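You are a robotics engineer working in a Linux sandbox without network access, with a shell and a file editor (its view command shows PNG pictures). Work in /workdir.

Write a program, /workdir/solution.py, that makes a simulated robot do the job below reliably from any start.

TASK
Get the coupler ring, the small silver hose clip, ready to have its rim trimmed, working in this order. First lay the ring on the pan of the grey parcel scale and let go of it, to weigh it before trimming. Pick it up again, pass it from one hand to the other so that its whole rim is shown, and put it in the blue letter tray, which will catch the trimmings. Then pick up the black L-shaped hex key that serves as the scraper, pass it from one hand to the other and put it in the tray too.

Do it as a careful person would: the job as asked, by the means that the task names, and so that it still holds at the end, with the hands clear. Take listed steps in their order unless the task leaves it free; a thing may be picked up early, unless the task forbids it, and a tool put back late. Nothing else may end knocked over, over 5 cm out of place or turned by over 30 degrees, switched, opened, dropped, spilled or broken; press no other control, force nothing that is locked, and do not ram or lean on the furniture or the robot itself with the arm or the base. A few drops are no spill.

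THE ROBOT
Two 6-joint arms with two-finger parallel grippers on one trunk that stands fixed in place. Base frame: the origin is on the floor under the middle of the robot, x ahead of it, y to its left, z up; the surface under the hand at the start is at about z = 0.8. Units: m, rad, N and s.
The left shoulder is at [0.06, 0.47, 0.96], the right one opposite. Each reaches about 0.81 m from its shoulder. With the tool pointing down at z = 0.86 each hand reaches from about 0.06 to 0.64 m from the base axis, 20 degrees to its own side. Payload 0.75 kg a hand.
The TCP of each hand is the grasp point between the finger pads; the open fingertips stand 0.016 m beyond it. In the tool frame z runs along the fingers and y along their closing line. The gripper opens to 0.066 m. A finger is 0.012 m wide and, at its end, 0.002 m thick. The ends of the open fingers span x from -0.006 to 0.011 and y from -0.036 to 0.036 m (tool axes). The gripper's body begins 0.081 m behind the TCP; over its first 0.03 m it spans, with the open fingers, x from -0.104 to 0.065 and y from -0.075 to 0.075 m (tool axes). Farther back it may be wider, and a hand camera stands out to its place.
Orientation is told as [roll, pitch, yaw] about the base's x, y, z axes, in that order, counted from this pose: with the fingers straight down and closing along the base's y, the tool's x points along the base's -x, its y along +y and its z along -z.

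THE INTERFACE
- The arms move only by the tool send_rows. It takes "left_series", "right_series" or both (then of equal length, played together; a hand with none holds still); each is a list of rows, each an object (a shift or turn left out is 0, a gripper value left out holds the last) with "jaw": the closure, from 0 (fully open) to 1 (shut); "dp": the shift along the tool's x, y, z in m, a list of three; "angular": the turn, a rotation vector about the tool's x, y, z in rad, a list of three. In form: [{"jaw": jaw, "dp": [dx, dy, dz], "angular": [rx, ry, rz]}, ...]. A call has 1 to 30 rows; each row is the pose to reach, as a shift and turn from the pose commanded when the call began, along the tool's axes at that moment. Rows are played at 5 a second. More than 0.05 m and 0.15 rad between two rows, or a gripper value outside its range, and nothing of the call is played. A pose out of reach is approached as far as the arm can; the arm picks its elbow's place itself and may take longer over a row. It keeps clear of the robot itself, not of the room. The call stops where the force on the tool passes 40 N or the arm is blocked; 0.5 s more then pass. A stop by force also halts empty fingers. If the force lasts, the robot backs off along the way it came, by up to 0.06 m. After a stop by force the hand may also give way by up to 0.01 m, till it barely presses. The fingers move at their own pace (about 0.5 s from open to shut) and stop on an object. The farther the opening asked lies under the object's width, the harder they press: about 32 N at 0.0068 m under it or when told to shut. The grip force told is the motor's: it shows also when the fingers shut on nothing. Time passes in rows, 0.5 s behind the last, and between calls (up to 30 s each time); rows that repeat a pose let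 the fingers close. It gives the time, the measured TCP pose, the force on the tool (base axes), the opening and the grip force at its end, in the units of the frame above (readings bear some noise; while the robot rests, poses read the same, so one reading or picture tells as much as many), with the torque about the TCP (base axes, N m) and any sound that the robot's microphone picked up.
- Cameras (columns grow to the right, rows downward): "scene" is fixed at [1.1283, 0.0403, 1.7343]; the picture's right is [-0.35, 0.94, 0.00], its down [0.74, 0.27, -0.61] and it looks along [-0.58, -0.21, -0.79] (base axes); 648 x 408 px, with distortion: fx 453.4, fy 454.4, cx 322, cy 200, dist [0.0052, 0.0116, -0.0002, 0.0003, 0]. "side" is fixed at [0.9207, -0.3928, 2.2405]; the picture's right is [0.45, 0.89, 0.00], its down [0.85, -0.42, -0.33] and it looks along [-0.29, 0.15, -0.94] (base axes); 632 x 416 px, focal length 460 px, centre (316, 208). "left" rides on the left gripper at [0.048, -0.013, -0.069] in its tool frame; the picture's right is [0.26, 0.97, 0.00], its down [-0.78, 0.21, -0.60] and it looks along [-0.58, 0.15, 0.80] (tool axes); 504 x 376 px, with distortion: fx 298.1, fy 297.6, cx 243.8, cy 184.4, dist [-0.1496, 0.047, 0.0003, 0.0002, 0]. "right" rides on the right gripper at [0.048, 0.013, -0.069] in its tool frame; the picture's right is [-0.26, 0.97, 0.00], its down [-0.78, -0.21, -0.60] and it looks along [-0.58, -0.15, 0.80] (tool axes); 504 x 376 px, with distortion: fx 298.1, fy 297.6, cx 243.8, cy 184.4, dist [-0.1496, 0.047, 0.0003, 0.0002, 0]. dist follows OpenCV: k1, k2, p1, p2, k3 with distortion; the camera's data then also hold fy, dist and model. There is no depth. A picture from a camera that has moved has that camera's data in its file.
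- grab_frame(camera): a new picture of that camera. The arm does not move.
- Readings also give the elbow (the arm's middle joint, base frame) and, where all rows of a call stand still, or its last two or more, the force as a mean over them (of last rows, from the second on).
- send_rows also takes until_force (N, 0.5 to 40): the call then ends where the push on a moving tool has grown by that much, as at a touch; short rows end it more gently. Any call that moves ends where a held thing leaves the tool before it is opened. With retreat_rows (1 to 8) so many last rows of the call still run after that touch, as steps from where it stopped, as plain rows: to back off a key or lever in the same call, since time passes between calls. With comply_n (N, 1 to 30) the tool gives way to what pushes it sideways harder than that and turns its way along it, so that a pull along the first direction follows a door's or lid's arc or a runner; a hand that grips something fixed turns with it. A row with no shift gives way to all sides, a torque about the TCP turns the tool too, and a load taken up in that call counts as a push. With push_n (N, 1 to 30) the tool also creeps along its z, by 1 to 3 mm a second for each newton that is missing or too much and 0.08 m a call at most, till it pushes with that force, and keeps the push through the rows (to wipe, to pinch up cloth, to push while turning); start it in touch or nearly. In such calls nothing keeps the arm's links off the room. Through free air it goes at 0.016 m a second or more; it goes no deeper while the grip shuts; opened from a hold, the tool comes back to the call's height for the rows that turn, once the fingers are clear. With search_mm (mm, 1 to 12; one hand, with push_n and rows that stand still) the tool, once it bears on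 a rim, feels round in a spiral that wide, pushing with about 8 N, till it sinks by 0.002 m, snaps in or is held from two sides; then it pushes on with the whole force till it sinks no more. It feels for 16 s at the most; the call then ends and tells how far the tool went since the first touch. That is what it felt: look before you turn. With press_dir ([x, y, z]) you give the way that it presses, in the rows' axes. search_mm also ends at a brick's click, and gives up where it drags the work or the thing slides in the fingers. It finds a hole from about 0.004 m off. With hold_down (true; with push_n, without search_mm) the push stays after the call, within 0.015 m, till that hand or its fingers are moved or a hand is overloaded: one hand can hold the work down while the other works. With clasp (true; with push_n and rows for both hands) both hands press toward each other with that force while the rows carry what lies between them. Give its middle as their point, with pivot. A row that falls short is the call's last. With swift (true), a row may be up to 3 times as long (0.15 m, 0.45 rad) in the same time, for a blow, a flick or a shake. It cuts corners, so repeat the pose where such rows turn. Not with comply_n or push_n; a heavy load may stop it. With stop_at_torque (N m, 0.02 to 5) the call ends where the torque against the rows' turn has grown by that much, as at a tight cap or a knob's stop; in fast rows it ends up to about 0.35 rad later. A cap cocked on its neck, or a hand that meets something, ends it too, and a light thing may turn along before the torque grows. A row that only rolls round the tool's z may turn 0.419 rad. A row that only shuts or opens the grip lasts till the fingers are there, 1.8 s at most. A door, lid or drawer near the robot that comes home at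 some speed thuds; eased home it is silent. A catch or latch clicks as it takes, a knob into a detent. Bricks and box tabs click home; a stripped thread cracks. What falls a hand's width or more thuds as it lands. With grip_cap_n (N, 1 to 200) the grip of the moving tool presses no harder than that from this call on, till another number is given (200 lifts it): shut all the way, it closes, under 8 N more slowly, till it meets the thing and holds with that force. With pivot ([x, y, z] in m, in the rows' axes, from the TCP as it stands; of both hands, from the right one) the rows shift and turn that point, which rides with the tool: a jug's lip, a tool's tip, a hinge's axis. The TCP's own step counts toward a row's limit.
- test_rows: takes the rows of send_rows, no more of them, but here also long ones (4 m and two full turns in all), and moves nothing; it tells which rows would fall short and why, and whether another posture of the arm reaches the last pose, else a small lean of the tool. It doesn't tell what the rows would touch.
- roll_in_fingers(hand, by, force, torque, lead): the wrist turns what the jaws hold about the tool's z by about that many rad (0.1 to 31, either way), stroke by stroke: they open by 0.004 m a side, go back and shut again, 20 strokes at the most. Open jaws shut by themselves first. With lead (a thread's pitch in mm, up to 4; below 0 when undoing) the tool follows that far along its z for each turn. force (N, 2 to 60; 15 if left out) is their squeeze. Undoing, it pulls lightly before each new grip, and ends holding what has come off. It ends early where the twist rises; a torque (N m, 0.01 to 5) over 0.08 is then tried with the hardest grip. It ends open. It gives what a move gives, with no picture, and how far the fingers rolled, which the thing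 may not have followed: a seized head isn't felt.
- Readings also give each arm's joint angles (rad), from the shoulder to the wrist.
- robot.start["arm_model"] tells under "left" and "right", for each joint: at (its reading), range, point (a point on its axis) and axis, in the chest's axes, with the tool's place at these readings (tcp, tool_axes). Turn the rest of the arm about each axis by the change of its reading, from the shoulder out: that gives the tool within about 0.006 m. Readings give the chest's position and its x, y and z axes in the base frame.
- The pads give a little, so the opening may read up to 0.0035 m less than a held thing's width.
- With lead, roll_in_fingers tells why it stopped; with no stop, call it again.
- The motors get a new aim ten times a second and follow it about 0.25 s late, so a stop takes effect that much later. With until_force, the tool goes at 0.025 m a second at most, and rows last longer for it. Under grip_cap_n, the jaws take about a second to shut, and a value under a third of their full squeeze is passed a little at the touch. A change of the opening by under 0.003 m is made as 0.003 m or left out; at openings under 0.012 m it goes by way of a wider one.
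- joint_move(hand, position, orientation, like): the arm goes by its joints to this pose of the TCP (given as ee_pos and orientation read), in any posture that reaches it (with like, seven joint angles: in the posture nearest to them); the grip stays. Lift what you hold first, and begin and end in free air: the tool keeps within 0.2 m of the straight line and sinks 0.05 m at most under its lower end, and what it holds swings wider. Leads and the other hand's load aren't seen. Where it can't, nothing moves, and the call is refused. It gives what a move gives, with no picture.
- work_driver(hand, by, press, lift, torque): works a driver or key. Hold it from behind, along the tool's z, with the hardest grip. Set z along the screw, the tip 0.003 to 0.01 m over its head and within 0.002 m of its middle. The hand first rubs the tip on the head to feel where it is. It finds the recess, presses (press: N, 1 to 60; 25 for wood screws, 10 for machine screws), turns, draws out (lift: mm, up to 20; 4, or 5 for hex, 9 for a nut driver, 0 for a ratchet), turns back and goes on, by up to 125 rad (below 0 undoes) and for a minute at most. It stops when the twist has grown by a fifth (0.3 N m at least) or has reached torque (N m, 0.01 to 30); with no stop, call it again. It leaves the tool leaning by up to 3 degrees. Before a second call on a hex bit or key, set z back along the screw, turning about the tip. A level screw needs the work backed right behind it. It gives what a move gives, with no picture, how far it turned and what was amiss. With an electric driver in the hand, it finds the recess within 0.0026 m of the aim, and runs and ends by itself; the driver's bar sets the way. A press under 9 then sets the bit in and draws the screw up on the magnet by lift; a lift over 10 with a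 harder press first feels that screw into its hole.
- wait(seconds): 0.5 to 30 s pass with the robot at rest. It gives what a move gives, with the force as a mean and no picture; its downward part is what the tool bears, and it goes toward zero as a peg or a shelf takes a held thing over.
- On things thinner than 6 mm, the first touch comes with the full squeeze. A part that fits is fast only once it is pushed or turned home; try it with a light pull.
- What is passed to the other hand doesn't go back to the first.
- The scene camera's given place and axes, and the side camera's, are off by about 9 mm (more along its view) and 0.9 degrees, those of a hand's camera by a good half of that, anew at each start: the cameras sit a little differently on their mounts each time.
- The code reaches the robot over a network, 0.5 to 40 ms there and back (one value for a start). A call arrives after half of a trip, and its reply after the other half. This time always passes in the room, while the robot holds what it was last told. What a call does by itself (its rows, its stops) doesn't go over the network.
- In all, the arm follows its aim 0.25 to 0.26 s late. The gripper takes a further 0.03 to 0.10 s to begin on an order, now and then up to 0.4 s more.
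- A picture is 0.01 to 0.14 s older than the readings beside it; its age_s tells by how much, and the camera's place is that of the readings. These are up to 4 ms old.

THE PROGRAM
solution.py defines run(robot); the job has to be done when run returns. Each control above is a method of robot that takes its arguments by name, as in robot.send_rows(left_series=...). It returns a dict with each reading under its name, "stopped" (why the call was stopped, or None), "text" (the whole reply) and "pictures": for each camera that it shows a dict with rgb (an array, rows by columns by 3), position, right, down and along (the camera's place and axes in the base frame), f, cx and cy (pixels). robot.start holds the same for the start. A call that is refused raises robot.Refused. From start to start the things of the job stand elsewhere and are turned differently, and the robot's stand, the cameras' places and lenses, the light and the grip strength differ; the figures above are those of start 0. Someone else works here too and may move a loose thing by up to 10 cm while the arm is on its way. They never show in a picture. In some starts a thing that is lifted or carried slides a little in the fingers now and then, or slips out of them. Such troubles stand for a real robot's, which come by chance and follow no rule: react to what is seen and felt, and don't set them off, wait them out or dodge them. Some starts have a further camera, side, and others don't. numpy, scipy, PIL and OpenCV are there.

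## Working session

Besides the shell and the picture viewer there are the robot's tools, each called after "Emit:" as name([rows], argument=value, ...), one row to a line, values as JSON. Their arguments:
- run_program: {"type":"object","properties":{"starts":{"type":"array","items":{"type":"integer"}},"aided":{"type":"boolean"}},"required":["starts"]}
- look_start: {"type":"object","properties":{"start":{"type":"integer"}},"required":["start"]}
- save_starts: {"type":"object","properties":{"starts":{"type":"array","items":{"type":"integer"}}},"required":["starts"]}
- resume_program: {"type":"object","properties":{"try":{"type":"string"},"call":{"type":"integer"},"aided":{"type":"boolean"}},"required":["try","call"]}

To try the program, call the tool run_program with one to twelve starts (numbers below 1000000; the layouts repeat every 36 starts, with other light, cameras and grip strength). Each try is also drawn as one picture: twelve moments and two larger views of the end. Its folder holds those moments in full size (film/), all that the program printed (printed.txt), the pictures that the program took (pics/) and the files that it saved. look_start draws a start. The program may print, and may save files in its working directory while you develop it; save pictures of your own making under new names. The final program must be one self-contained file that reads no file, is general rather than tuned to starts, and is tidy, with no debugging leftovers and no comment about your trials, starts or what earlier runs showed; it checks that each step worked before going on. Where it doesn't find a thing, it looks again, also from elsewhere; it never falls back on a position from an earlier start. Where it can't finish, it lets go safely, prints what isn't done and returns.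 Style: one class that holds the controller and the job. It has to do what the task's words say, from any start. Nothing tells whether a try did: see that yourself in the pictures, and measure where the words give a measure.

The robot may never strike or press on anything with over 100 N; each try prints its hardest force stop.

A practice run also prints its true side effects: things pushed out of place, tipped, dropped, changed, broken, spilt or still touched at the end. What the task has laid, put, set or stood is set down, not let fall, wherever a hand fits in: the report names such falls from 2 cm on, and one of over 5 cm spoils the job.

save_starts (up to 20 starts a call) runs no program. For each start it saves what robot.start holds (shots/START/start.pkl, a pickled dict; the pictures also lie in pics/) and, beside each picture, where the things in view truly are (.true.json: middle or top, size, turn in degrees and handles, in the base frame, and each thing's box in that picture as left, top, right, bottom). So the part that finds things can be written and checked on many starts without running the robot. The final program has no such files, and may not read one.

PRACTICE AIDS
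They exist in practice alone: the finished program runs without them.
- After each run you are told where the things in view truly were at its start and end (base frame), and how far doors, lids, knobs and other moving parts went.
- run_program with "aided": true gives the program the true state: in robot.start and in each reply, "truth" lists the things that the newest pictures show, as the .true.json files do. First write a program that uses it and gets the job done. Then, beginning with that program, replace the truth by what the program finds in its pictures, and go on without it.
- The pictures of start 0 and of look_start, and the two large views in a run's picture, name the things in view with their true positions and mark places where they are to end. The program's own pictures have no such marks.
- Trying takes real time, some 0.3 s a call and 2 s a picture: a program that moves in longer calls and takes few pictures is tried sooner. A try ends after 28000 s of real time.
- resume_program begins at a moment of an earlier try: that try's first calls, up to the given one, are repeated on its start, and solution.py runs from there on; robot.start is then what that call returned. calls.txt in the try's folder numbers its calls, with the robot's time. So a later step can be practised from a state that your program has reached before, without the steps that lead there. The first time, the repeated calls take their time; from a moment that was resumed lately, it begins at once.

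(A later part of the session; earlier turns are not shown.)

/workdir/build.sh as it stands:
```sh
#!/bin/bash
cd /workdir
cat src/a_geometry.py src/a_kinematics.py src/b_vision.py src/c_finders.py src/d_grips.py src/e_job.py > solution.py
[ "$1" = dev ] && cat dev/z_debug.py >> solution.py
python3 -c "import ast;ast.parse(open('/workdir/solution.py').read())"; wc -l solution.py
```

Emit:
run_program(starts=[466,470,473,476,479,482,485,488,491,494,497,500], aided=true)

```text
start 466: the program ran to its end; ended at 419 s after 246 calls; force stops 0; side effects: none; picture: runs/031_start466/film.png
truly, at the start (base frame, m): hose clip middle [0.332, 0.212, 0.806], turned -59.0 degrees; parcel scale pan top [0.343, -0.074, 0.818], turned -90.0 degrees; rack letter tray top [0.645, -0.03, 0.804], turned 150.0 degrees; hex key middle [0.309, 0.096, 0.802], turned 112.0 degrees; parcel scale middle [0.325, -0.074, 0.809], turned -90.0 degrees; parcel scale tare button middle [0.239, -0.129, 0.819], slid to -0.0 (shut 0.0, open 0.002); letter tray middle [0.645, -0.03, 0.832], turned 150.0 degrees
truly, at the end (base frame, m): hose clip middle [0.632, -0.159, 0.81], turned 112.0 degrees; parcel scale pan top [0.343, -0.074, 0.818], turned -90.0 degrees; rack letter tray top [0.652, -0.031, 0.804], turned 150.0 degrees; hex key middle [0.559, -0.071, 0.806], turned 58.0 degrees; parcel scale tare button middle [0.239, -0.129, 0.819], slid to -0.0 (shut 0.0, open 0.002); parcel scale middle [0.325, -0.074, 0.809], turned -90.0 degrees
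truly, parts that move: parcel scale tare button slides from 0 (shut) to 2 (open) mm: -0 at the start, -0 to -0 on the way, -0 at the end; station emergency stop slides from 0 (shut) to 7 (open) mm: 0 at the start, 0 to 0 on the way, 0 at the end; barcode scanner trigger turns from 0 (shut) to 12 (open) degrees: -0 at the start, -0 to -0 on the way, -0 at the end; station stop button slides from 0 (shut) to 4 (open) mm: -0 at the start, -0 to -0 on the way, -0 at the end
31 Trouble in weighing the ring: the ring slipped out of the left hand
92 Trouble in passing the ring and putting it in the tray: the ring slipped out of the left hand

start 470: the program ran to its end; ended at 295 s after 179 calls; force stops 5, the hardest at 40 N; side effects: none; picture: runs/031_start470/film.png
truly, at the start (base frame, m): hose clip middle [0.297, 0.11, 0.806], turned -118.0 degrees; parcel scale pan top [0.343, -0.254, 0.818], turned -90.0 degrees; rack letter tray top [0.748, -0.145, 0.804], turned -22.0 degrees; hex key middle [0.327, -0.105, 0.802], turned -28.0 degrees; parcel scale middle [0.325, -0.254, 0.809], turned -90.0 degrees; parcel scale tare button middle [0.239, -0.309, 0.819], slid to -0.0 (shut 0.0, open 0.002)
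truly, at the end (base frame, m): hose clip middle [0.658, -0.231, 0.809], turned -71.0 degrees; parcel scale pan top [0.343, -0.254, 0.818], turned -90.0 degrees; rack letter tray top [0.748, -0.142, 0.804], turned -23.0 degrees; hex key middle [0.654, -0.194, 0.806], turned 72.0 degrees; parcel scale tare button middle [0.239, -0.309, 0.819], slid to -0.0 (shut 0.0, open 0.002); parcel scale middle [0.325, -0.254, 0.809], turned -90.0 degrees
truly, parts that move: parcel scale tare button slides from 0 (shut) to 2 (open) mm: -0 at the start, -0 to -0 on the way, -0 at the end; station stop button slides from 0 (shut) to 4 (open) mm: -0 at the start, -0 to -0 on the way, -0 at the end; station emergency stop slides from 0 (shut) to 7 (open) mm: 0 at the start, 0 to 0 on the way, 0 at the end; station start button slides from 0 (shut) to 4 (open) mm: -0 at the start, -0 to -0 on the way, -0 at the end; direction switch turns from 0 (shut) to 90 (open) degrees: 0 at the start, 0 to 0 on the way, 0 at the end; main switch turns from 0 (shut) to 90 (open) degrees: 90 at the start, 90 to 90 on the way, 90 at the end

start 473: the program ran to its end; ended at 305 s after 178 calls; force stops 0; side effects: none; picture: runs/031_start473/film.png
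truly, at the start (base frame, m): hose clip middle [0.223, 0.108, 0.806], turned -174.0 degrees; parcel scale pan top [0.343, -0.162, 0.818], turned -90.0 degrees; rack letter tray top [0.634, -0.011, 0.804], turned 168.0 degrees; hex key middle [0.334, 0.071, 0.802], turned 157.0 degrees; parcel scale middle [0.325, -0.162, 0.809], turned -90.0 degrees; parcel scale tare button middle [0.239, -0.217, 0.819], slid to -0.0 (shut 0.0, open 0.002); letter tray middle [0.634, -0.011, 0.832], turned 168.0 degrees
truly, at the end (base frame, m): hose clip middle [0.582, -0.121, 0.809], turned -4.0 degrees; parcel scale pan top [0.343, -0.162, 0.818], turned -90.0 degrees; rack letter tray top [0.636, -0.012, 0.804], turned 168.0 degrees; hex key middle [0.562, -0.097, 0.806], turned 58.0 degrees; parcel scale tare button middle [0.239, -0.217, 0.819], slid to -0.0 (shut 0.0, open 0.002); parcel scale middle [0.325, -0.162, 0.809], turned -90.0 degrees
truly, parts that move: parcel scale tare button slides from 0 (shut) to 2 (open) mm: -0 at the start, -0 to -0 on the way, -0 at the end; station emergency stop slides from 0 (shut) to 7 (open) mm: 0 at the start, 0 to 0 on the way, 0 at the end

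start 476: the program ran to its end; ended at 335 s after 201 calls; force stops 0; side effects: none; picture: runs/031_start476/film.png
truly, at the start (base frame, m): hose clip middle [0.287, 0.192, 0.806], turned -86.0 degrees; parcel scale pan top [0.346, -0.17, 0.818], turned -90.0 degrees; rack letter tray top [0.699, -0.119, 0.804], turned -140.0 degrees; hex key middle [0.384, 0.008, 0.802], turned 101.0 degrees; parcel scale middle [0.328, -0.17, 0.809], turned -90.0 degrees; parcel scale tare button middle [0.242, -0.225, 0.819], slid to -0.0 (shut 0.0, open 0.002)
truly, at the end (base frame, m): hose clip middle [0.625, -0.147, 0.809], turned 105.0 degrees; parcel scale pan top [0.347, -0.17, 0.818], turned -90.0 degrees; rack letter tray top [0.702, -0.12, 0.804], turned -139.0 degrees; hex key middle [0.642, -0.105, 0.806], turned 29.0 degrees; parcel scale tare button middle [0.243, -0.225, 0.819], slid to -0.0 (shut 0.0, open 0.002); parcel scale middle [0.329, -0.17, 0.809], turned -90.0 degrees
truly, parts that move: parcel scale tare button slides from 0 (shut) to 2 (open) mm: -0 at the start, -0 to -0 on the way, -0 at the end; station emergency stop slides from 0 (shut) to 7 (open) mm: 0 at the start, 0 to 0 on the way, 0 at the end; station stop button slides from 0 (shut) to 4 (open) mm: -0 at the start, -0 to -0 on the way, -0 at the end; station start button slides from 0 (shut) to 4 (open) mm: -0 at the start, -0 to -0 on the way, -0 at the end
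69 Trouble in passing the ring and putting it in the tray: the ring slipped out of the left hand

start 479: the program ran to its end; ended at 484 s after 283 calls; force stops 0; side effects: none; picture: runs/031_start479/film.png
truly, at the start (base frame, m): hose clip middle [0.452, 0.036, 0.806], turned -78.0 degrees; parcel scale pan top [0.343, -0.266, 0.818], turned -90.0 degrees; rack letter tray top [0.71, -0.148, 0.804], turned 103.0 degrees; hex key middle [0.235, -0.047, 0.789], turned -174.0 degrees; parcel scale middle [0.325, -0.266, 0.809], turned -90.0 degrees; parcel scale tare button middle [0.239, -0.321, 0.819], slid to -0.0 (shut 0.0, open 0.002)
truly, at the end (base frame, m): hose clip middle [0.611, -0.157, 0.81], turned 21.0 degrees; parcel scale pan top [0.343, -0.266, 0.818], turned -90.0 degrees; rack letter tray top [0.71, -0.15, 0.804], turned 103.0 degrees; hex key middle [0.634, -0.26, 0.806], turned 13.0 degrees; parcel scale tare button middle [0.239, -0.321, 0.819], slid to -0.0 (shut 0.0, open 0.002); parcel scale middle [0.325, -0.266, 0.809], turned -90.0 degrees
truly, parts that move: parcel scale tare button slides from 0 (shut) to 2 (open) mm: -0 at the start, -0 to -0 on the way, -0 at the end; station stop button slides from 0 (shut) to 4 (open) mm: -0 at the start, -0 to -0 on the way, -0 at the end; station emergency stop slides from 0 (shut) to 7 (open) mm: 0 at the start, 0 to 0 on the way, 0 at the end; station start button slides from 0 (shut) to 4 (open) mm: -0 at the start, -0 to -0 on the way, -0 at the end; main switch turns from 0 (shut) to 90 (open) degrees: 90 at the start, 90 to 90 on the way, 90 at the end; direction switch turns from 0 (shut) to 90 (open) degrees: 0 at the start, 0 to 0 on the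 way, 0 at the end
32 Trouble in weighing the ring: the ring slipped out of the left hand

start 482: the program ran to its end; ended at 341 s after 220 calls; force stops 1, the hardest at 40 N; side effects: none; picture: runs/031_start482/film.png
truly, at the start (base frame, m): hose clip middle [0.261, 0.309, 0.806], turned -101.0 degrees; parcel scale pan top [0.343, 0.051, 0.818], turned -90.0 degrees; rack letter tray top [0.707, 0.154, 0.804], turned -124.0 degrees; hex key middle [0.355, 0.216, 0.802], turned -122.0 degrees; rubber stamp middle [0.55, -0.659, 0.839], turned -82.0 degrees; parcel scale middle [0.325, 0.051, 0.809], turned -90.0 degrees
truly, at the end (base frame, m): hose clip middle [0.658, 0.225, 0.809], turned 68.0 degrees; parcel scale pan top [0.343, 0.052, 0.818], turned -90.0 degrees; rack letter tray top [0.711, 0.152, 0.804], turned -124.0 degrees; hex key middle [0.605, 0.132, 0.806], turned -20.0 degrees; rubber stamp middle [0.55, -0.659, 0.839], turned -82.0 degrees
truly, parts that move: parcel scale tare button slides from 0 (shut) to 2 (open) mm: -0 at the start, -0 to -0 on the way, -0 at the end; station stop button slides from 0 (shut) to 4 (open) mm: -0 at the start, -0 to -0 on the way, -0 at the end; station emergency stop slides from 0 (shut) to 7 (open) mm: 0 at the start, 0 to 0 on the way, 0 at the end

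start 485: the program ran to its end; ended at 332 s after 200 calls; force stops 0; side effects: none; picture: runs/031_start485/film.png
truly, at the start (base frame, m): hose clip middle [0.284, 0.218, 0.806], turned -2.0 degrees; parcel scale pan top [0.353, -0.17, 0.818], turned -90.0 degrees; rack letter tray top [0.683, -0.107, 0.804], turned -151.0 degrees; hex key middle [0.412, 0.021, 0.802], turned 38.0 degrees; parcel scale middle [0.335, -0.17, 0.809], turned -90.0 degrees; parcel scale tare button middle [0.249, -0.225, 0.819], slid to -0.0 (shut 0.0, open 0.002); letter tray middle [0.683, -0.107, 0.832], turned -151.0 degrees
truly, at the end (base frame, m): hose clip middle [0.666, -0.24, 0.809], turned 155.0 degrees; parcel scale pan top [0.353, -0.17, 0.818], turned -90.0 degrees; rack letter tray top [0.682, -0.113, 0.804], turned -151.0 degrees; hex key middle [0.652, -0.187, 0.806], turned 40.0 degrees; parcel scale tare button middle [0.249, -0.225, 0.819], slid to -0.0 (shut 0.0, open 0.002); parcel scale middle [0.335, -0.17, 0.809], turned -90.0 degrees
truly, parts that move: parcel scale tare button slides from 0 (shut) to 2 (open) mm: -0 at the start, -0 to -0 on the way, -0 at the end; station emergency stop slides from 0 (shut) to 7 (open) mm: 0 at the start, 0 to 0 on the way, 0 at the end; barcode scanner trigger turns from 0 (shut) to 12 (open) degrees: -0 at the start, -0 to -0 on the way, -0 at the end; station stop button slides from 0 (shut) to 4 (open) mm: -0 at the start, -0 to -0 on the way, -0 at the end
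61 Trouble in passing the ring and putting it in the tray: the ring is no longer where it was

start 488: the program ran to its end; ended at 334 s after 209 calls; force stops 3, the hardest at 40 N; side effects: none; picture: runs/031_start488/film.png
truly, at the start (base frame, m): hose clip middle [0.443, 0.068, 0.806], turned 133.0 degrees; parcel scale pan top [0.343, -0.199, 0.818], turned -90.0 degrees; rack letter tray top [0.683, -0.154, 0.804], turned -167.0 degrees; hex key middle [0.405, -0.061, 0.802], turned 155.0 degrees; parcel scale middle [0.325, -0.199, 0.809], turned -90.0 degrees; parcel scale tare button middle [0.239, -0.254, 0.819], slid to -0.0 (shut 0.0, open 0.002); letter tray middle [0.683, -0.154, 0.832], turned -167.0 degrees
truly, at the end (base frame, m): hose clip middle [0.601, -0.115, 0.809], turned 62.0 degrees; parcel scale pan top [0.343, -0.199, 0.818], turned -90.0 degrees; rack letter tray top [0.685, -0.143, 0.804], turned -167.0 degrees; hex key middle [0.673, -0.276, 0.806], turned 15.0 degrees; parcel scale tare button middle [0.239, -0.254, 0.819], slid to -0.0 (shut 0.0, open 0.002); parcel scale middle [0.325, -0.199, 0.809], turned -90.0 degrees
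truly, parts that move: parcel scale tare button slides from 0 (shut) to 2 (open) mm: -0 at the start, -0 to -0 on the way, -0 at the end; station stop button slides from 0 (shut) to 4 (open) mm: -0 at the start, -0 to -0 on the way, -0 at the end; station start button slides from 0 (shut) to 4 (open) mm: -0 at the start, -0 to -0 on the way, -0 at the end; station emergency stop slides from 0 (shut) to 7 (open) mm: 0 at the start, 0 to 0 on the way, 0 at the end; direction switch turns from 0 (shut) to 90 (open) degrees: 0 at the start, 0 to 0 on the way, 0 at the end; main switch turns from 0 (shut) to 90 (open) degrees: 90 at the start, 90 to 90 on the way, 90 at the end

start 491: the program ran to its end; ended at 312 s after 192 calls; force stops 0; side effects: none; picture: runs/031_start491/film.png
truly, at the start (base frame, m): hose clip middle [0.296, 0.239, 0.806], turned 132.0 degrees; parcel scale pan top [0.393, -0.012, 0.818], turned -90.0 degrees; rack letter tray top [0.712, 0.11, 0.804], turned -158.0 degrees; hex key middle [0.447, 0.151, 0.802], turned -157.0 degrees; parcel scale tare button middle [0.289, -0.067, 0.819], slid to -0.0 (shut 0.0, open 0.002); parcel scale middle [0.375, -0.012, 0.809], turned -90.0 degrees; letter tray middle [0.712, 0.11, 0.832], turned -158.0 degrees
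truly, at the end (base frame, m): hose clip middle [0.627, 0.185, 0.809], turned -170.0 degrees; parcel scale pan top [0.393, -0.012, 0.818], turned -90.0 degrees; rack letter tray top [0.716, 0.106, 0.804], turned -157.0 degrees; hex key middle [0.585, 0.142, 0.806], turned -54.0 degrees; parcel scale tare button middle [0.289, -0.066, 0.819], slid to -0.0 (shut 0.0, open 0.002)
truly, parts that move: parcel scale tare button slides from 0 (shut) to 2 (open) mm: -0 at the start, -0 to -0 on the way, -0 at the end; main switch turns from 0 (shut) to 90 (open) degrees: 90 at the start, 90 to 90 on the way, 90 at the end; direction switch turns from 0 (shut) to 90 (open) degrees: 0 at the start, 0 to 0 on the way, 0 at the end; station start button slides from 0 (shut) to 4 (open) mm: -0 at the start, -0 to -0 on the way, -0 at the end

start 494: the program ran to its end; ended at 317 s after 209 calls; force stops 1, the hardest at 40 N; side effects: none; picture: runs/031_start494/film.png
truly, at the start (base frame, m): hose clip middle [0.303, 0.356, 0.806], turned -122.0 degrees; parcel scale pan top [0.343, -0.014, 0.818], turned -90.0 degrees; rack letter tray top [0.7, 0.117, 0.804], turned -10.0 degrees; hex key middle [0.238, 0.173, 0.802], turned -53.0 degrees; rubber stamp middle [0.55, -0.724, 0.839], turned -82.0 degrees; parcel scale middle [0.325, -0.014, 0.809], turned -90.0 degrees
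truly, at the end (base frame, m): hose clip middle [0.636, 0.165, 0.809], turned 48.0 degrees; parcel scale pan top [0.343, -0.014, 0.818], turned -90.0 degrees; rack letter tray top [0.702, 0.122, 0.804], turned -11.0 degrees; hex key middle [0.632, 0.246, 0.806], turned -49.0 degrees; parcel scale tare button middle [0.239, -0.069, 0.819], slid to -0.0 (shut 0.0, open 0.002)
truly, parts that move: parcel scale tare button slides from 0 (shut) to 2 (open) mm: -0 at the start, -0 to -0 on the way, -0 at the end; direction switch turns from 0 (shut) to 90 (open) degrees: 0 at the start, 0 to 0 on the way, 0 at the end; station start button slides from 0 (shut) to 4 (open) mm: -0 at the start, -0 to -0 on the way, -0 at the end; main switch turns from 0 (shut) to 90 (open) degrees: 90 at the start, 90 to 90 on the way, 90 at the end; station stop button slides from 0 (shut) to 4 (open) mm: -0 at the start, -0 to -0 on the way, -0 at the end; station emergency stop slides from 0 (shut) to 7 (open) mm: 0 at the start, 0 to 0 on the way, 0 at the end
147 Trouble in passing the key and putting it in the tray: the key slipped out of the right hand

start 497: the program ran to its end; ended at 352 s after 224 calls; force stops 0; side effects: none; picture: runs/031_start497/film.png
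truly, at the start (base frame, m): hose clip middle [0.241, 0.189, 0.806], turned 109.0 degrees; parcel scale pan top [0.343, 0.002, 0.818], turned -90.0 degrees; rack letter tray top [0.729, 0.126, 0.804], turned 57.0 degrees; hex key middle [0.393, 0.286, 0.802], turned -102.0 degrees; parcel scale tare button middle [0.239, -0.053, 0.819], slid to -0.0 (shut 0.0, open 0.002); parcel scale middle [0.325, 0.002, 0.809], turned -90.0 degrees
truly, at the end (base frame, m): hose clip middle [0.654, 0.238, 0.809], turned 14.0 degrees; parcel scale pan top [0.343, 0.003, 0.818], turned -90.0 degrees; rack letter tray top [0.73, 0.128, 0.804], turned 57.0 degrees; hex key middle [0.607, 0.094, 0.806], turned -41.0 degrees; parcel scale tare button middle [0.239, -0.052, 0.819], slid to -0.0 (shut 0.0, open 0.002)
truly, parts that move: parcel scale tare button slides from 0 (shut) to 2 (open) mm: -0 at the start, -0 to -0 on the way, -0 at the end; station start button slides from 0 (shut) to 4 (open) mm: -0 at the start, -0 to -0 on the way, -0 at the end; direction switch turns from 0 (shut) to 90 (open) degrees: 0 at the start, 0 to 0 on the way, 0 at the end; station stop button slides from 0 (shut) to 4 (open) mm: -0 at the start, -0 to -0 on the way, -0 at the end; main switch turns from 0 (shut) to 90 (open) degrees: 90 at the start, 90 to 90 on the way, 90 at the end; station emergency stop slides from 0 (shut) to 7 (open) mm: 0 at the start, 0 to 0 on the way, 0 at the end
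118 Trouble in passing the key and putting it in the tray: the key is no longer where it was

start 500: the program ran to its end; ended at 293 s after 177 calls; force stops 0; side effects: none; picture: runs/031_start500/film.png
truly, at the start (base frame, m): hose clip middle [0.443, 0.27, 0.806], turned 76.0 degrees; parcel scale pan top [0.343, -0.083, 0.818], turned -90.0 degrees; rack letter tray top [0.669, -0.093, 0.804], turned -94.0 degrees; hex key middle [0.262, 0.08, 0.802], turned -49.0 degrees; parcel scale tare button middle [0.239, -0.138, 0.819], slid to -0.0 (shut 0.0, open 0.002); parcel scale middle [0.325, -0.083, 0.809], turned -90.0 degrees
truly, at the end (base frame, m): hose clip middle [0.554, -0.103, 0.809], turned -50.0 degrees; parcel scale pan top [0.343, -0.083, 0.818], turned -90.0 degrees; rack letter tray top [0.672, -0.095, 0.804], turned -93.0 degrees; hex key middle [0.593, -0.174, 0.806], turned 15.0 degrees; parcel scale tare button middle [0.239, -0.138, 0.819], slid to -0.0 (shut 0.0, open 0.002); parcel scale middle [0.325, -0.083, 0.809], turned -90.0 degrees
truly, parts that move: parcel scale tare button slides from 0 (shut) to 2 (open) mm: -0 at the start, -0 to -0 on the way, -0 at the end; station emergency stop slides from 0 (shut) to 7 (open) mm: 0 at the start, 0 to 0 on the way, 0 at the end
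52 Trouble in passing the ring and putting it in the tray: the ring is no longer where it was
```

```bash
cd /workdir; grep -v "box \|look_closer" runs/031_start479/dbg.txt | cut -c1-150 | head -90
```

```text
[8] t14 survey right tray
[9] t14 survey left scale
Done: getting ready
[12] t23 find ring
  [14] sight ring q 0.51 sup 0.58 shown 1.00 at [0.46  0.027 0.81 ] off [14.  1.  4.]
[14] t28 survey left scale
[14] t28 pick_up left ring
  [28] touched, off goal mm [ 2.3 -2.1  0. ] tilt 30
  [29] grasp w 0.0407 in hand [ 3.5 -0.  12.5]
   !! call 30 send_rows stopped in row 6 (left hand): the held thing left the tool; the commanded pose is now the measured one |  []
Trouble in weighing the ring: the ring slipped out of the left hand
[32] t60 recover 
[34] t62 find ring
  [38] sight ring q 0.48 sup 0.54 shown 1.00 at [ 0.527 -0.003  0.809] off [ 70. -35.   3.]
[38] t69 survey left scale
[38] t69 pick_up left ring
  [54] touched, off goal mm [ 2.  -2.1  0.2] tilt 30
  [55] grasp w 0.0410 in hand [ 3.5 -0.  12.5]
  [57] look_at_hold ring sup 0.61 shown 0.79 moved [-0.7  1.7 -1.2] rot [-4. -0.  0.] hturn 8
[57] t100 put left ring scale
  place cost 11.1 tilt 48 at [ 0.294 -0.231  0.841]
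  [60] look_at_hold ring sup 0.68 shown 0.78 moved [-0.8  0.9  0.4] rot [-1. -0. -0.] hturn -8
  [71] touched, off goal mm [ 0.  -1.6 -3.1] tilt 48
[73] t118 find ring
  [77] sight ring q 1.06 sup 0.63 shown 1.00 at [ 0.31 -0.24  0.82] off [14. -2. -4.]
Done: weighing the ring
[78] t130 find ring
  [79] sight ring q 1.08 sup 0.64 shown 1.00 at [ 0.311 -0.239  0.812] off [16. -2. -8.]
[79] t130 survey right tray
[79] t130 pick_up left ring
  [96] touched, off goal mm [-1.1 -3.3  2.7] tilt 50
  [97] grasp w 0.0392 in hand [ 3.5 -0.  13.1]
  [100] look_at_hold ring sup 0.55 shown 0.75 moved [-2.5  3.1 -3.5] rot [-1. -1. -0.] hturn 8
[100] t158 hand_over left ring
  [103] look_at_hold ring sup 0.57 shown 0.76 moved [ 0.6  0.  -0.2] rot [ 0.  0. -0.] hturn 8
  [107] watch ring sup 0.66 shown 1.00 moved [  3.6  12.5 -10.7] rot [4. 2. 0.] hturn 8
  [109] watch ring sup 0.66 shown 1.00 moved [-0.4  3.6  0. ] rot [ 1.  1. -0.] hturn 8
  [112] watch ring sup 0.66 shown 1.00 moved [0.4 2.9 1.2] rot [ 1.  0. -0.] hturn 8
  [116] watch ring sup 0.64 shown 1.00 moved [ 0.6  0.2 -0. ] rot [-0. -1.  0.] hturn 8
  [118] watch ring sup 0.64 shown 1.00 moved [-0.1 -0.1  0.2] rot [ 0.  0. -0.] hturn 8
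  [119] grasp w 0.0407 in hand [5.7 0.2 9.8]
[124] t201 put right ring tray
  place cost 5.9 tilt 20 at [ 0.612 -0.148  0.823]
  [128] look_at_hold ring sup 0.61 shown 0.78 moved [ 0.  -0.6 -0.5] rot [0. 0. 0.] hturn 164
  [138] touched, off goal mm [ 0.4  1.1 -3.8] tilt 20
[141] t222 find ring
  [144] sight ring q 1.25 sup 0.70 shown 1.00 at [ 0.618 -0.157  0.81 ] off [ 7. -8.  0.]
Done: passing the ring and putting it in the tray
[144] t227 find key
  [146] sight key q 0.41 sup 0.65 shown 1.00 at [ 0.236 -0.033  0.803] off [20. 33.  0.]
  [148] sight key q 0.33 sup 0.58 shown 1.00 at [ 0.223 -0.039  0.802] off [ 7. 26. -1.]
  [150] sight key q 0.34 sup 0.51 shown 1.00 at [ 0.238 -0.048  0.799] off [22. 17. -3.]
  [156] sight key q 0.40 sup 0.65 shown 1.00 at [ 0.236 -0.05   0.8  ] off [21.  7. -3.]
  [157] sight key q 0.41 sup 0.64 shown 1.00 at [ 0.237 -0.05   0.799] off [49.  9. -3.]
  [160] sight key q 0.22 sup 0.87 shown 0.61 at [ 0.377 -0.18   0.808] off [-145. -141.    6.]
  [162] sight key q 0.09 sup 0.36 shown 0.94 at [ 0.203 -0.081  0.806] off [-174.   99.   -2.]
  [164] sight key q 0.20 sup 0.57 shown 1.00 at [ 0.389 -0.198  0.801] off [ -11. -198.    1.]
  [166] sight key q 0.34 sup 0.56 shown 1.00 at [ 0.237 -0.033  0.799] off [-13. -33.  -1.]
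  [168] sight key q 0.23 sup 0.60 shown 0.93 at [ 0.41  -0.195  0.806] off [-140. -195.    6.]
  [170] sight key q 0.15 sup 0.56 shown 0.77 at [ 0.247 -0.059  0.804] off [-153.  141.    4.]
  [172] sight key q 0.00 sup 0.39 shown 1.00 at [ 0.203 -0.257  0.803] off [-47. -57.   3.]
  [175] sight key q 0.00 sup 0.00 shown 0.00 at [0.393 0.009 0.802] off [  -7. -191.    2.]
  [177] sight key q 0.01 sup 0.52 shown 0.57 at [0.197 0.108 0.802] off [-53. -92.   2.]
  [180] sight key q 0.13 sup 0.80 shown 0.61 at [ 0.535 -0.166  0.808] off [-15.  34.   8.]
  [183] sight key q 0.00 sup 0.00 shown 0.00 at [0.759 0.284 0.802] off [209.  84.   2.]
  [186] sight key q 0.06 sup 0.53 shown 0.70 at [ 0.586 -0.055  0.804] off [-114.  -55.    4.]
  [189] sight key q 0.24 sup 0.80 shown 0.64 at [ 0.373 -0.371  0.799] off [-27.  29.  -1.]
  [192] sight key q 0.01 sup 0.62 shown 0.50 at [ 0.491 -0.055  0.804] off [-209.  145.    4.]
  [194] sight key q 0.06 sup 0.80 shown 0.68 at [ 0.283 -0.355  0.816] off [33. 45. 16.]
  [198] sight key q 0.00 sup 0.00 shown 0.00 at [0.909 0.284 0.802] off [209.  84.   2.]
  [200] sight key q 0.00 sup 0.48 shown 0.30 at [0.199 0.372 0.801] off [-201.  -28.    1.]
  [204] sight key q 0.00 sup 0.44 shown 0.53 at [ 0.613 -0.298  0.802] off [ 63. 102.   2.]
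  [207] sight key q 0.05 sup 0.44 shown 0.91 at [0.167 0.529 0.807] off [-83. 129.   7.]
  [209] sight key q 0.00 sup 0.00 shown 0.00 at [0.757 0.209 0.802] off [ 207. -191.    2.]
  [213] sight key q 0.08 sup 0.81 shown 0.50 at [ 0.622 -0.322  0.802] off [-78.  78.   2.]
  [218] sight key q 0.00 sup 0.00 shown 0.00 at [0.909 0.324 0.802] off [209. -76.   2.]
[218] t370 survey right tray
[218] t370 pick_up left key
  [233] touched, off goal mm [-0.3  0.2  0.7] tilt 0
  [234] grasp w 0.0040 in hand [20.5  0.  14.1]
[236] t402 hand_over left key
  [243] watch key sup 0.62 shown 1.00 moved [ -2.4   8.  -22.6] rot [86.  1. -0.] hturn 1
  [246] watch key sup 0.92 shown 0.93 moved [-3.3 11.6  0.2] rot [-3.  3.  0.] hturn -0
  [248] watch key sup 0.68 shown 0.84 moved [-0.9 -5.  -1.8] rot [ 2. -1.  1.] hturn 1
  [253] watch key sup 0.77 shown 0.86 moved [ 4.3  1.2 -1.3] rot [-1. -2.  2.] hturn 2
  [254] grasp w 0.0029 in hand [54.8  4.2 -0.2]
[258] t448 put right key tray
  place cost 3.6 tilt 12 at [ 0.647 -0.236  0.822]
  [271] touched, off goal mm [ 0.6  0.4 -1.4] tilt 12
[273] t466 find key
```

```bash
cd /workdir; ./build.sh; python3 dev/names.py; sed -n 76,262p solution.py; grep -n -i "start\b\|trial\|debug\|todo\|earlier\|print(" solution.py
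```

```text
1650 solution.py
undefined set()
no such attr set() unused methods set()
unused set()
long lines 0


def pose_of(position=(0, 0, 0), rotation=np.eye(3)):
    """One pose, or many from many positions or rotations."""
    pose = np.zeros(np.broadcast_shapes(np.shape(position)[:-1], np.shape(rotation)[:-2]) + (4, 4))
    pose[..., :3, :3], pose[..., :3, 3], pose[..., 3, 3] = rotation, position, 1
    return pose


def twist(x=0.0, y=0.0, z=0.0):
    return pose_of(rotation=turn(x, y, z))


def shifted(pose, shift):
    """The pose moved along the base's axes."""
    return pose_of(pose[..., :3, 3] + shift, pose[..., :3, :3])


def to_base(pose, points):
    origin = pose[:3, 3] if pose.ndim == 2 else pose[:, None, :3, 3]
    return np.asarray(points) @ np.swapaxes(pose[..., :3, :3], -1, -2) + origin


def to_local(pose, points):
    return (np.asarray(points) - pose[:3, 3]) @ pose[:3, :3]


def distance(pose, other):
    return np.linalg.norm(pose[:3, 3] - other[:3, 3])


def level_distance(points, others):
    return np.linalg.norm(points[..., :2] - others[..., :2], axis=-1)


def near(place, others):
    """How many of the other places lie within a few centimetres of this one, seen from above."""
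    return sum(level_distance(place, other) < 0.05 for other in others)


def angle_between(poses, other):
    trace = (poses[..., :3, :3] * other[:3, :3]).sum((-1, -2))
    return np.arccos(np.clip((trace - 1) / 2, -1, 1))


def yaw_of(vector):
    return np.arctan2(vector[1], vector[0])


def levelled(pose, pivot):
    """The pose, turned about a point the shortest way that stands its z axis upright."""
    normal = pose[:3, 2] * np.sign(pose[2, 2])
    rotation = turn(*unit(np.cross(normal, UP)) * np.arccos(min(normal[2], 1.0)))
    return pose_of(pivot + rotation @ (pose[:3, 3] - pivot), rotation @ pose[:3, :3])


def beyond(pose, half, points):
    """How far points lie outside an oblong about a pose; below zero inside it."""
    return (np.abs(to_local(pose, points)[..., :2]) - half).max(-1)


def excess(value, scale):
    """A cost that is zero up to zero and 1 at the scale."""
    return (np.maximum(value, 0) / scale) ** 2


def grid(*axes):
    return np.stack(np.meshgrid(*axes, indexing="ij"), -1).reshape(-1, len(axes))


def full_turn(degrees):
    return np.radians(np.arange(0, 360, degrees))


def span(half, step):
    count = int(round(half / step))
    return np.arange(-count, count + 1) * step


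def nearest_first(half, step):
    return np.array(sorted(span(half, step), key=abs))


# ---------------------------------------------------------------- the arms
# Joint angles: waist, upper arm's rise, elbow, forearm roll, wrist bend, hand roll.

def wrist_vector(hand, poses):
    return poses[..., :3, 3] - WRIST_TO_TCP * poses[..., :3, 2] - SHOULDER[hand]


def stretch_of(hand, poses):
    return np.linalg.norm(wrist_vector(hand, poses), axis=-1)


def within_reach(place):
    """Whether a place on the table is off the robot's base plate and near enough to one of the arms."""
    return place[0] > PLATE_EDGE and min(level_distance(place, SHOULDER[hand]) for hand in HANDS) < REACH


def joints_for(hand, poses):
    """Joint angles, elbow up, for one tool pose or many."""
    def angle_about(axis, start, end):
        return np.arctan2((np.cross(start, end) * axis).sum(-1), (start * end).sum(-1))

    wrist, fingers = wrist_vector(hand, poses), poses[..., :3, 2]
    waist = np.arctan2(wrist[..., 1], wrist[..., 0])
    rise = np.arcsin(unit(wrist)[..., 2])
    length = np.clip(np.linalg.norm(wrist, axis=-1), 0.05, UPPER_ARM + FOREARM - 1e-6)
    upper = rise + np.arccos((UPPER_ARM ** 2 + length ** 2 - FOREARM ** 2) / (2 * UPPER_ARM * length))
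    fore = rise - np.arccos((FOREARM ** 2 + length ** 2 - UPPER_ARM ** 2) / (2 * FOREARM * length))
    forearm = np.stack([np.cos(waist) * np.cos(fore), np.sin(waist) * np.cos(fore), np.sin(fore)], -1)
    hinge = unit(np.cross(forearm, fingers))
    return np.stack([waist, upper, fore - upper, angle_about(forearm, np.cross(UP, wrist), hinge),
                     np.arccos(np.clip((forearm * fingers).sum(-1), -1, 1)),
                     angle_about(fingers, hinge, poses[..., :3, 1])], -1)


def pose_for(hand, joints):
    waist, upper, elbow, forearm_roll, bend, roll = joints
    upper_arm = turn(z=waist) @ turn(y=-upper)
    forearm = upper_arm @ turn(y=-elbow)
    tool = forearm @ turn(x=forearm_roll) @ turn(y=bend + np.pi / 2) @ turn(z=roll)
    wrist = SHOULDER[hand] + UPPER_ARM * upper_arm[:, 0] + FOREARM * forearm[:, 0]
    return pose_of(wrist + WRIST_TO_TCP * tool[:, 2], tool)


def pulled_in(hand, pose, stretch=MAX_STRETCH):
    """The pose, drawn level towards the shoulder as far as the arm needs to reach it."""
    wrist = wrist_vector(hand, pose)
    level = wrist * [1, 1, 0]
    over = np.linalg.norm(level) - np.sqrt(max(stretch ** 2 - wrist[2] ** 2, 0.0))
    return shifted(pose, -unit(level) * max(over, 0.0))


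def tool_rotation(heading, tilt=0.0, lean=0.0):
    """Fingers down with the camera behind them, tilted towards the heading, leant to its left."""
    return turn(z=heading) @ turn(y=-tilt) @ turn(x=lean) @ FINGERS_DOWN


def strain(hand, poses):
    """The cost of tool poses near or past the arm's limits."""
    joints = joints_for(hand, poses)
    stretch = stretch_of(hand, poses)
    return (excess(stretch - EASY_STRETCH, 0.012) + excess(stretch - 0.599, 0.0007) + excess(0.27 - stretch, 0.01)
            + excess(np.abs(joints[..., 3]) - 2.2, 0.1) + excess(np.abs(joints[..., 5]) - 2.6, 0.06)
            + excess(joints[..., 4] - 2.0, 0.03) + excess(0.35 - joints[..., 4], 0.04))


def joint_path(hand, start, goal):
    """Joint angles along the way: straight if the tool turns little, else evenly in the joints."""
    share = np.linspace(0, 1, 61)[:, None]
    if angle_between(start, goal) > 0.35 or distance(start, goal) > 0.2:
        return joints_for(hand, start) * (1 - share) + joints_for(hand, goal) * share
    turns = Rotation.from_rotvec(share * rotation_vector(goal[:3, :3] @ start[:3, :3].T)).as_matrix()
    return joints_for(hand, pose_of(start[:3, 3] * (1 - share) + goal[:3, 3] * share, turns @ start[:3, :3]))


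def rows_along(start, poses):
    """Poses for the rows that follow a dense way from the start, slowing down towards its end."""
    rows = [start]
    for pose in poses:
        left = distance(pose, poses[-1]) + 0.3 * angle_between(pose, poses[-1])
        size = max(distance(pose, rows[-1]) / 0.03, angle_between(pose, rows[-1]) / 0.09)
        if size > np.clip(left / 0.08, 0.4, 1) or pose is poses[-1]:
            step, parts = np.linalg.inv(rows[-1]) @ pose, int(size / 1.6) + 1
            rows += [rows[-1] @ pose_of(step[:3, 3] * share, turn(*rotation_vector(step[:3, :3]) * share))
                     for share in np.arange(1, parts + 1) / parts]
    return rows[1:]


def finger_points(opening):
    """Points on the fingers' surfaces, in the tool frame; the first four are the tips."""
    return np.array([[x, side * (opening / 2 + 0.002 + 0.43 * back), TIP_Z - back]
                     for back in (0, 0.015, 0.03, 0.045) for side in (-1, 1)
                     for x in (PAD_X[0] - 0.35 * back, PAD_X[1] + 0.2 * back)])


BODY_POINTS = np.vstack([grid([-0.03, 0.03], span(0.075, 0.015), [-0.081]),
                         grid([-0.104, -0.085, -0.065, 0.048, 0.065], [-0.022, 0, 0.022], [-0.081]),
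                         grid([-0.104, 0.065], [-0.022, 0.022], [-0.111]),
                         grid([0.04, 0.056], [-0.02, 0, 0.02], [-0.062])])


# ---------------------------------------------------------------- pictures

def make_view(picture, mount=None):
    """A picture with its camera; mount corrects the camera's pose in its own frame."""
177:    def angle_about(axis, start, end):
178:        return np.arctan2((np.cross(start, end) * axis).sum(-1), (start * end).sum(-1))
224:def joint_path(hand, start, goal):
227:    if angle_between(start, goal) > 0.35 or distance(start, goal) > 0.2:
228:        return joints_for(hand, start) * (1 - share) + joints_for(hand, goal) * share
229:    turns = Rotation.from_rotvec(share * rotation_vector(goal[:3, :3] @ start[:3, :3].T)).as_matrix()
230:    return joints_for(hand, pose_of(start[:3, 3] * (1 - share) + goal[:3, 3] * share, turns @ start[:3, :3]))
233:def rows_along(start, poses):
234:    """Poses for the rows that follow a dense way from the start, slowing down towards its end."""
235:    rows = [start]
381:        for start, end, outward in ((root, inner, (-1, -side, 0)), (inner, tip, (0, -side, 1)),
383:            points = start + np.linspace(0.12, 0.88, 10)[:, None] * (end - start)
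384:            parts.append(seen_from(eye, points, end - start, np.array(outward)))
836:        self.read(robot.start)
840:        self.camera_on_tool = {hand: np.linalg.inv(self.tool[hand]) @ make_view(robot.start["pictures"][hand]).pose
853:            print("Done:", steps.pop(0)[0])
856:            print("Not done:", "; ".join(name for name, _ in steps))
866:                print(f"Trouble in {name}: {trouble}")
996:        cost, hand, way, start = min(options, key=lambda option: option[0])
1000:            for goal in (shifted(start, 0.07 * UP), start, shifted(start, 0.07 * way)):
1242:        """A shift that takes a meeting clear of the tray and of earlier tries, and the key from before the dark pan."""
1524:        """Sets the commanded pose to the measured one, so that rows start from a known pose."""
1601:    def touch_down(self, hand, goal, start, ease):
1603:        self.drive(hand, pulled_in(hand, shifted(goal, start * UP)))
```

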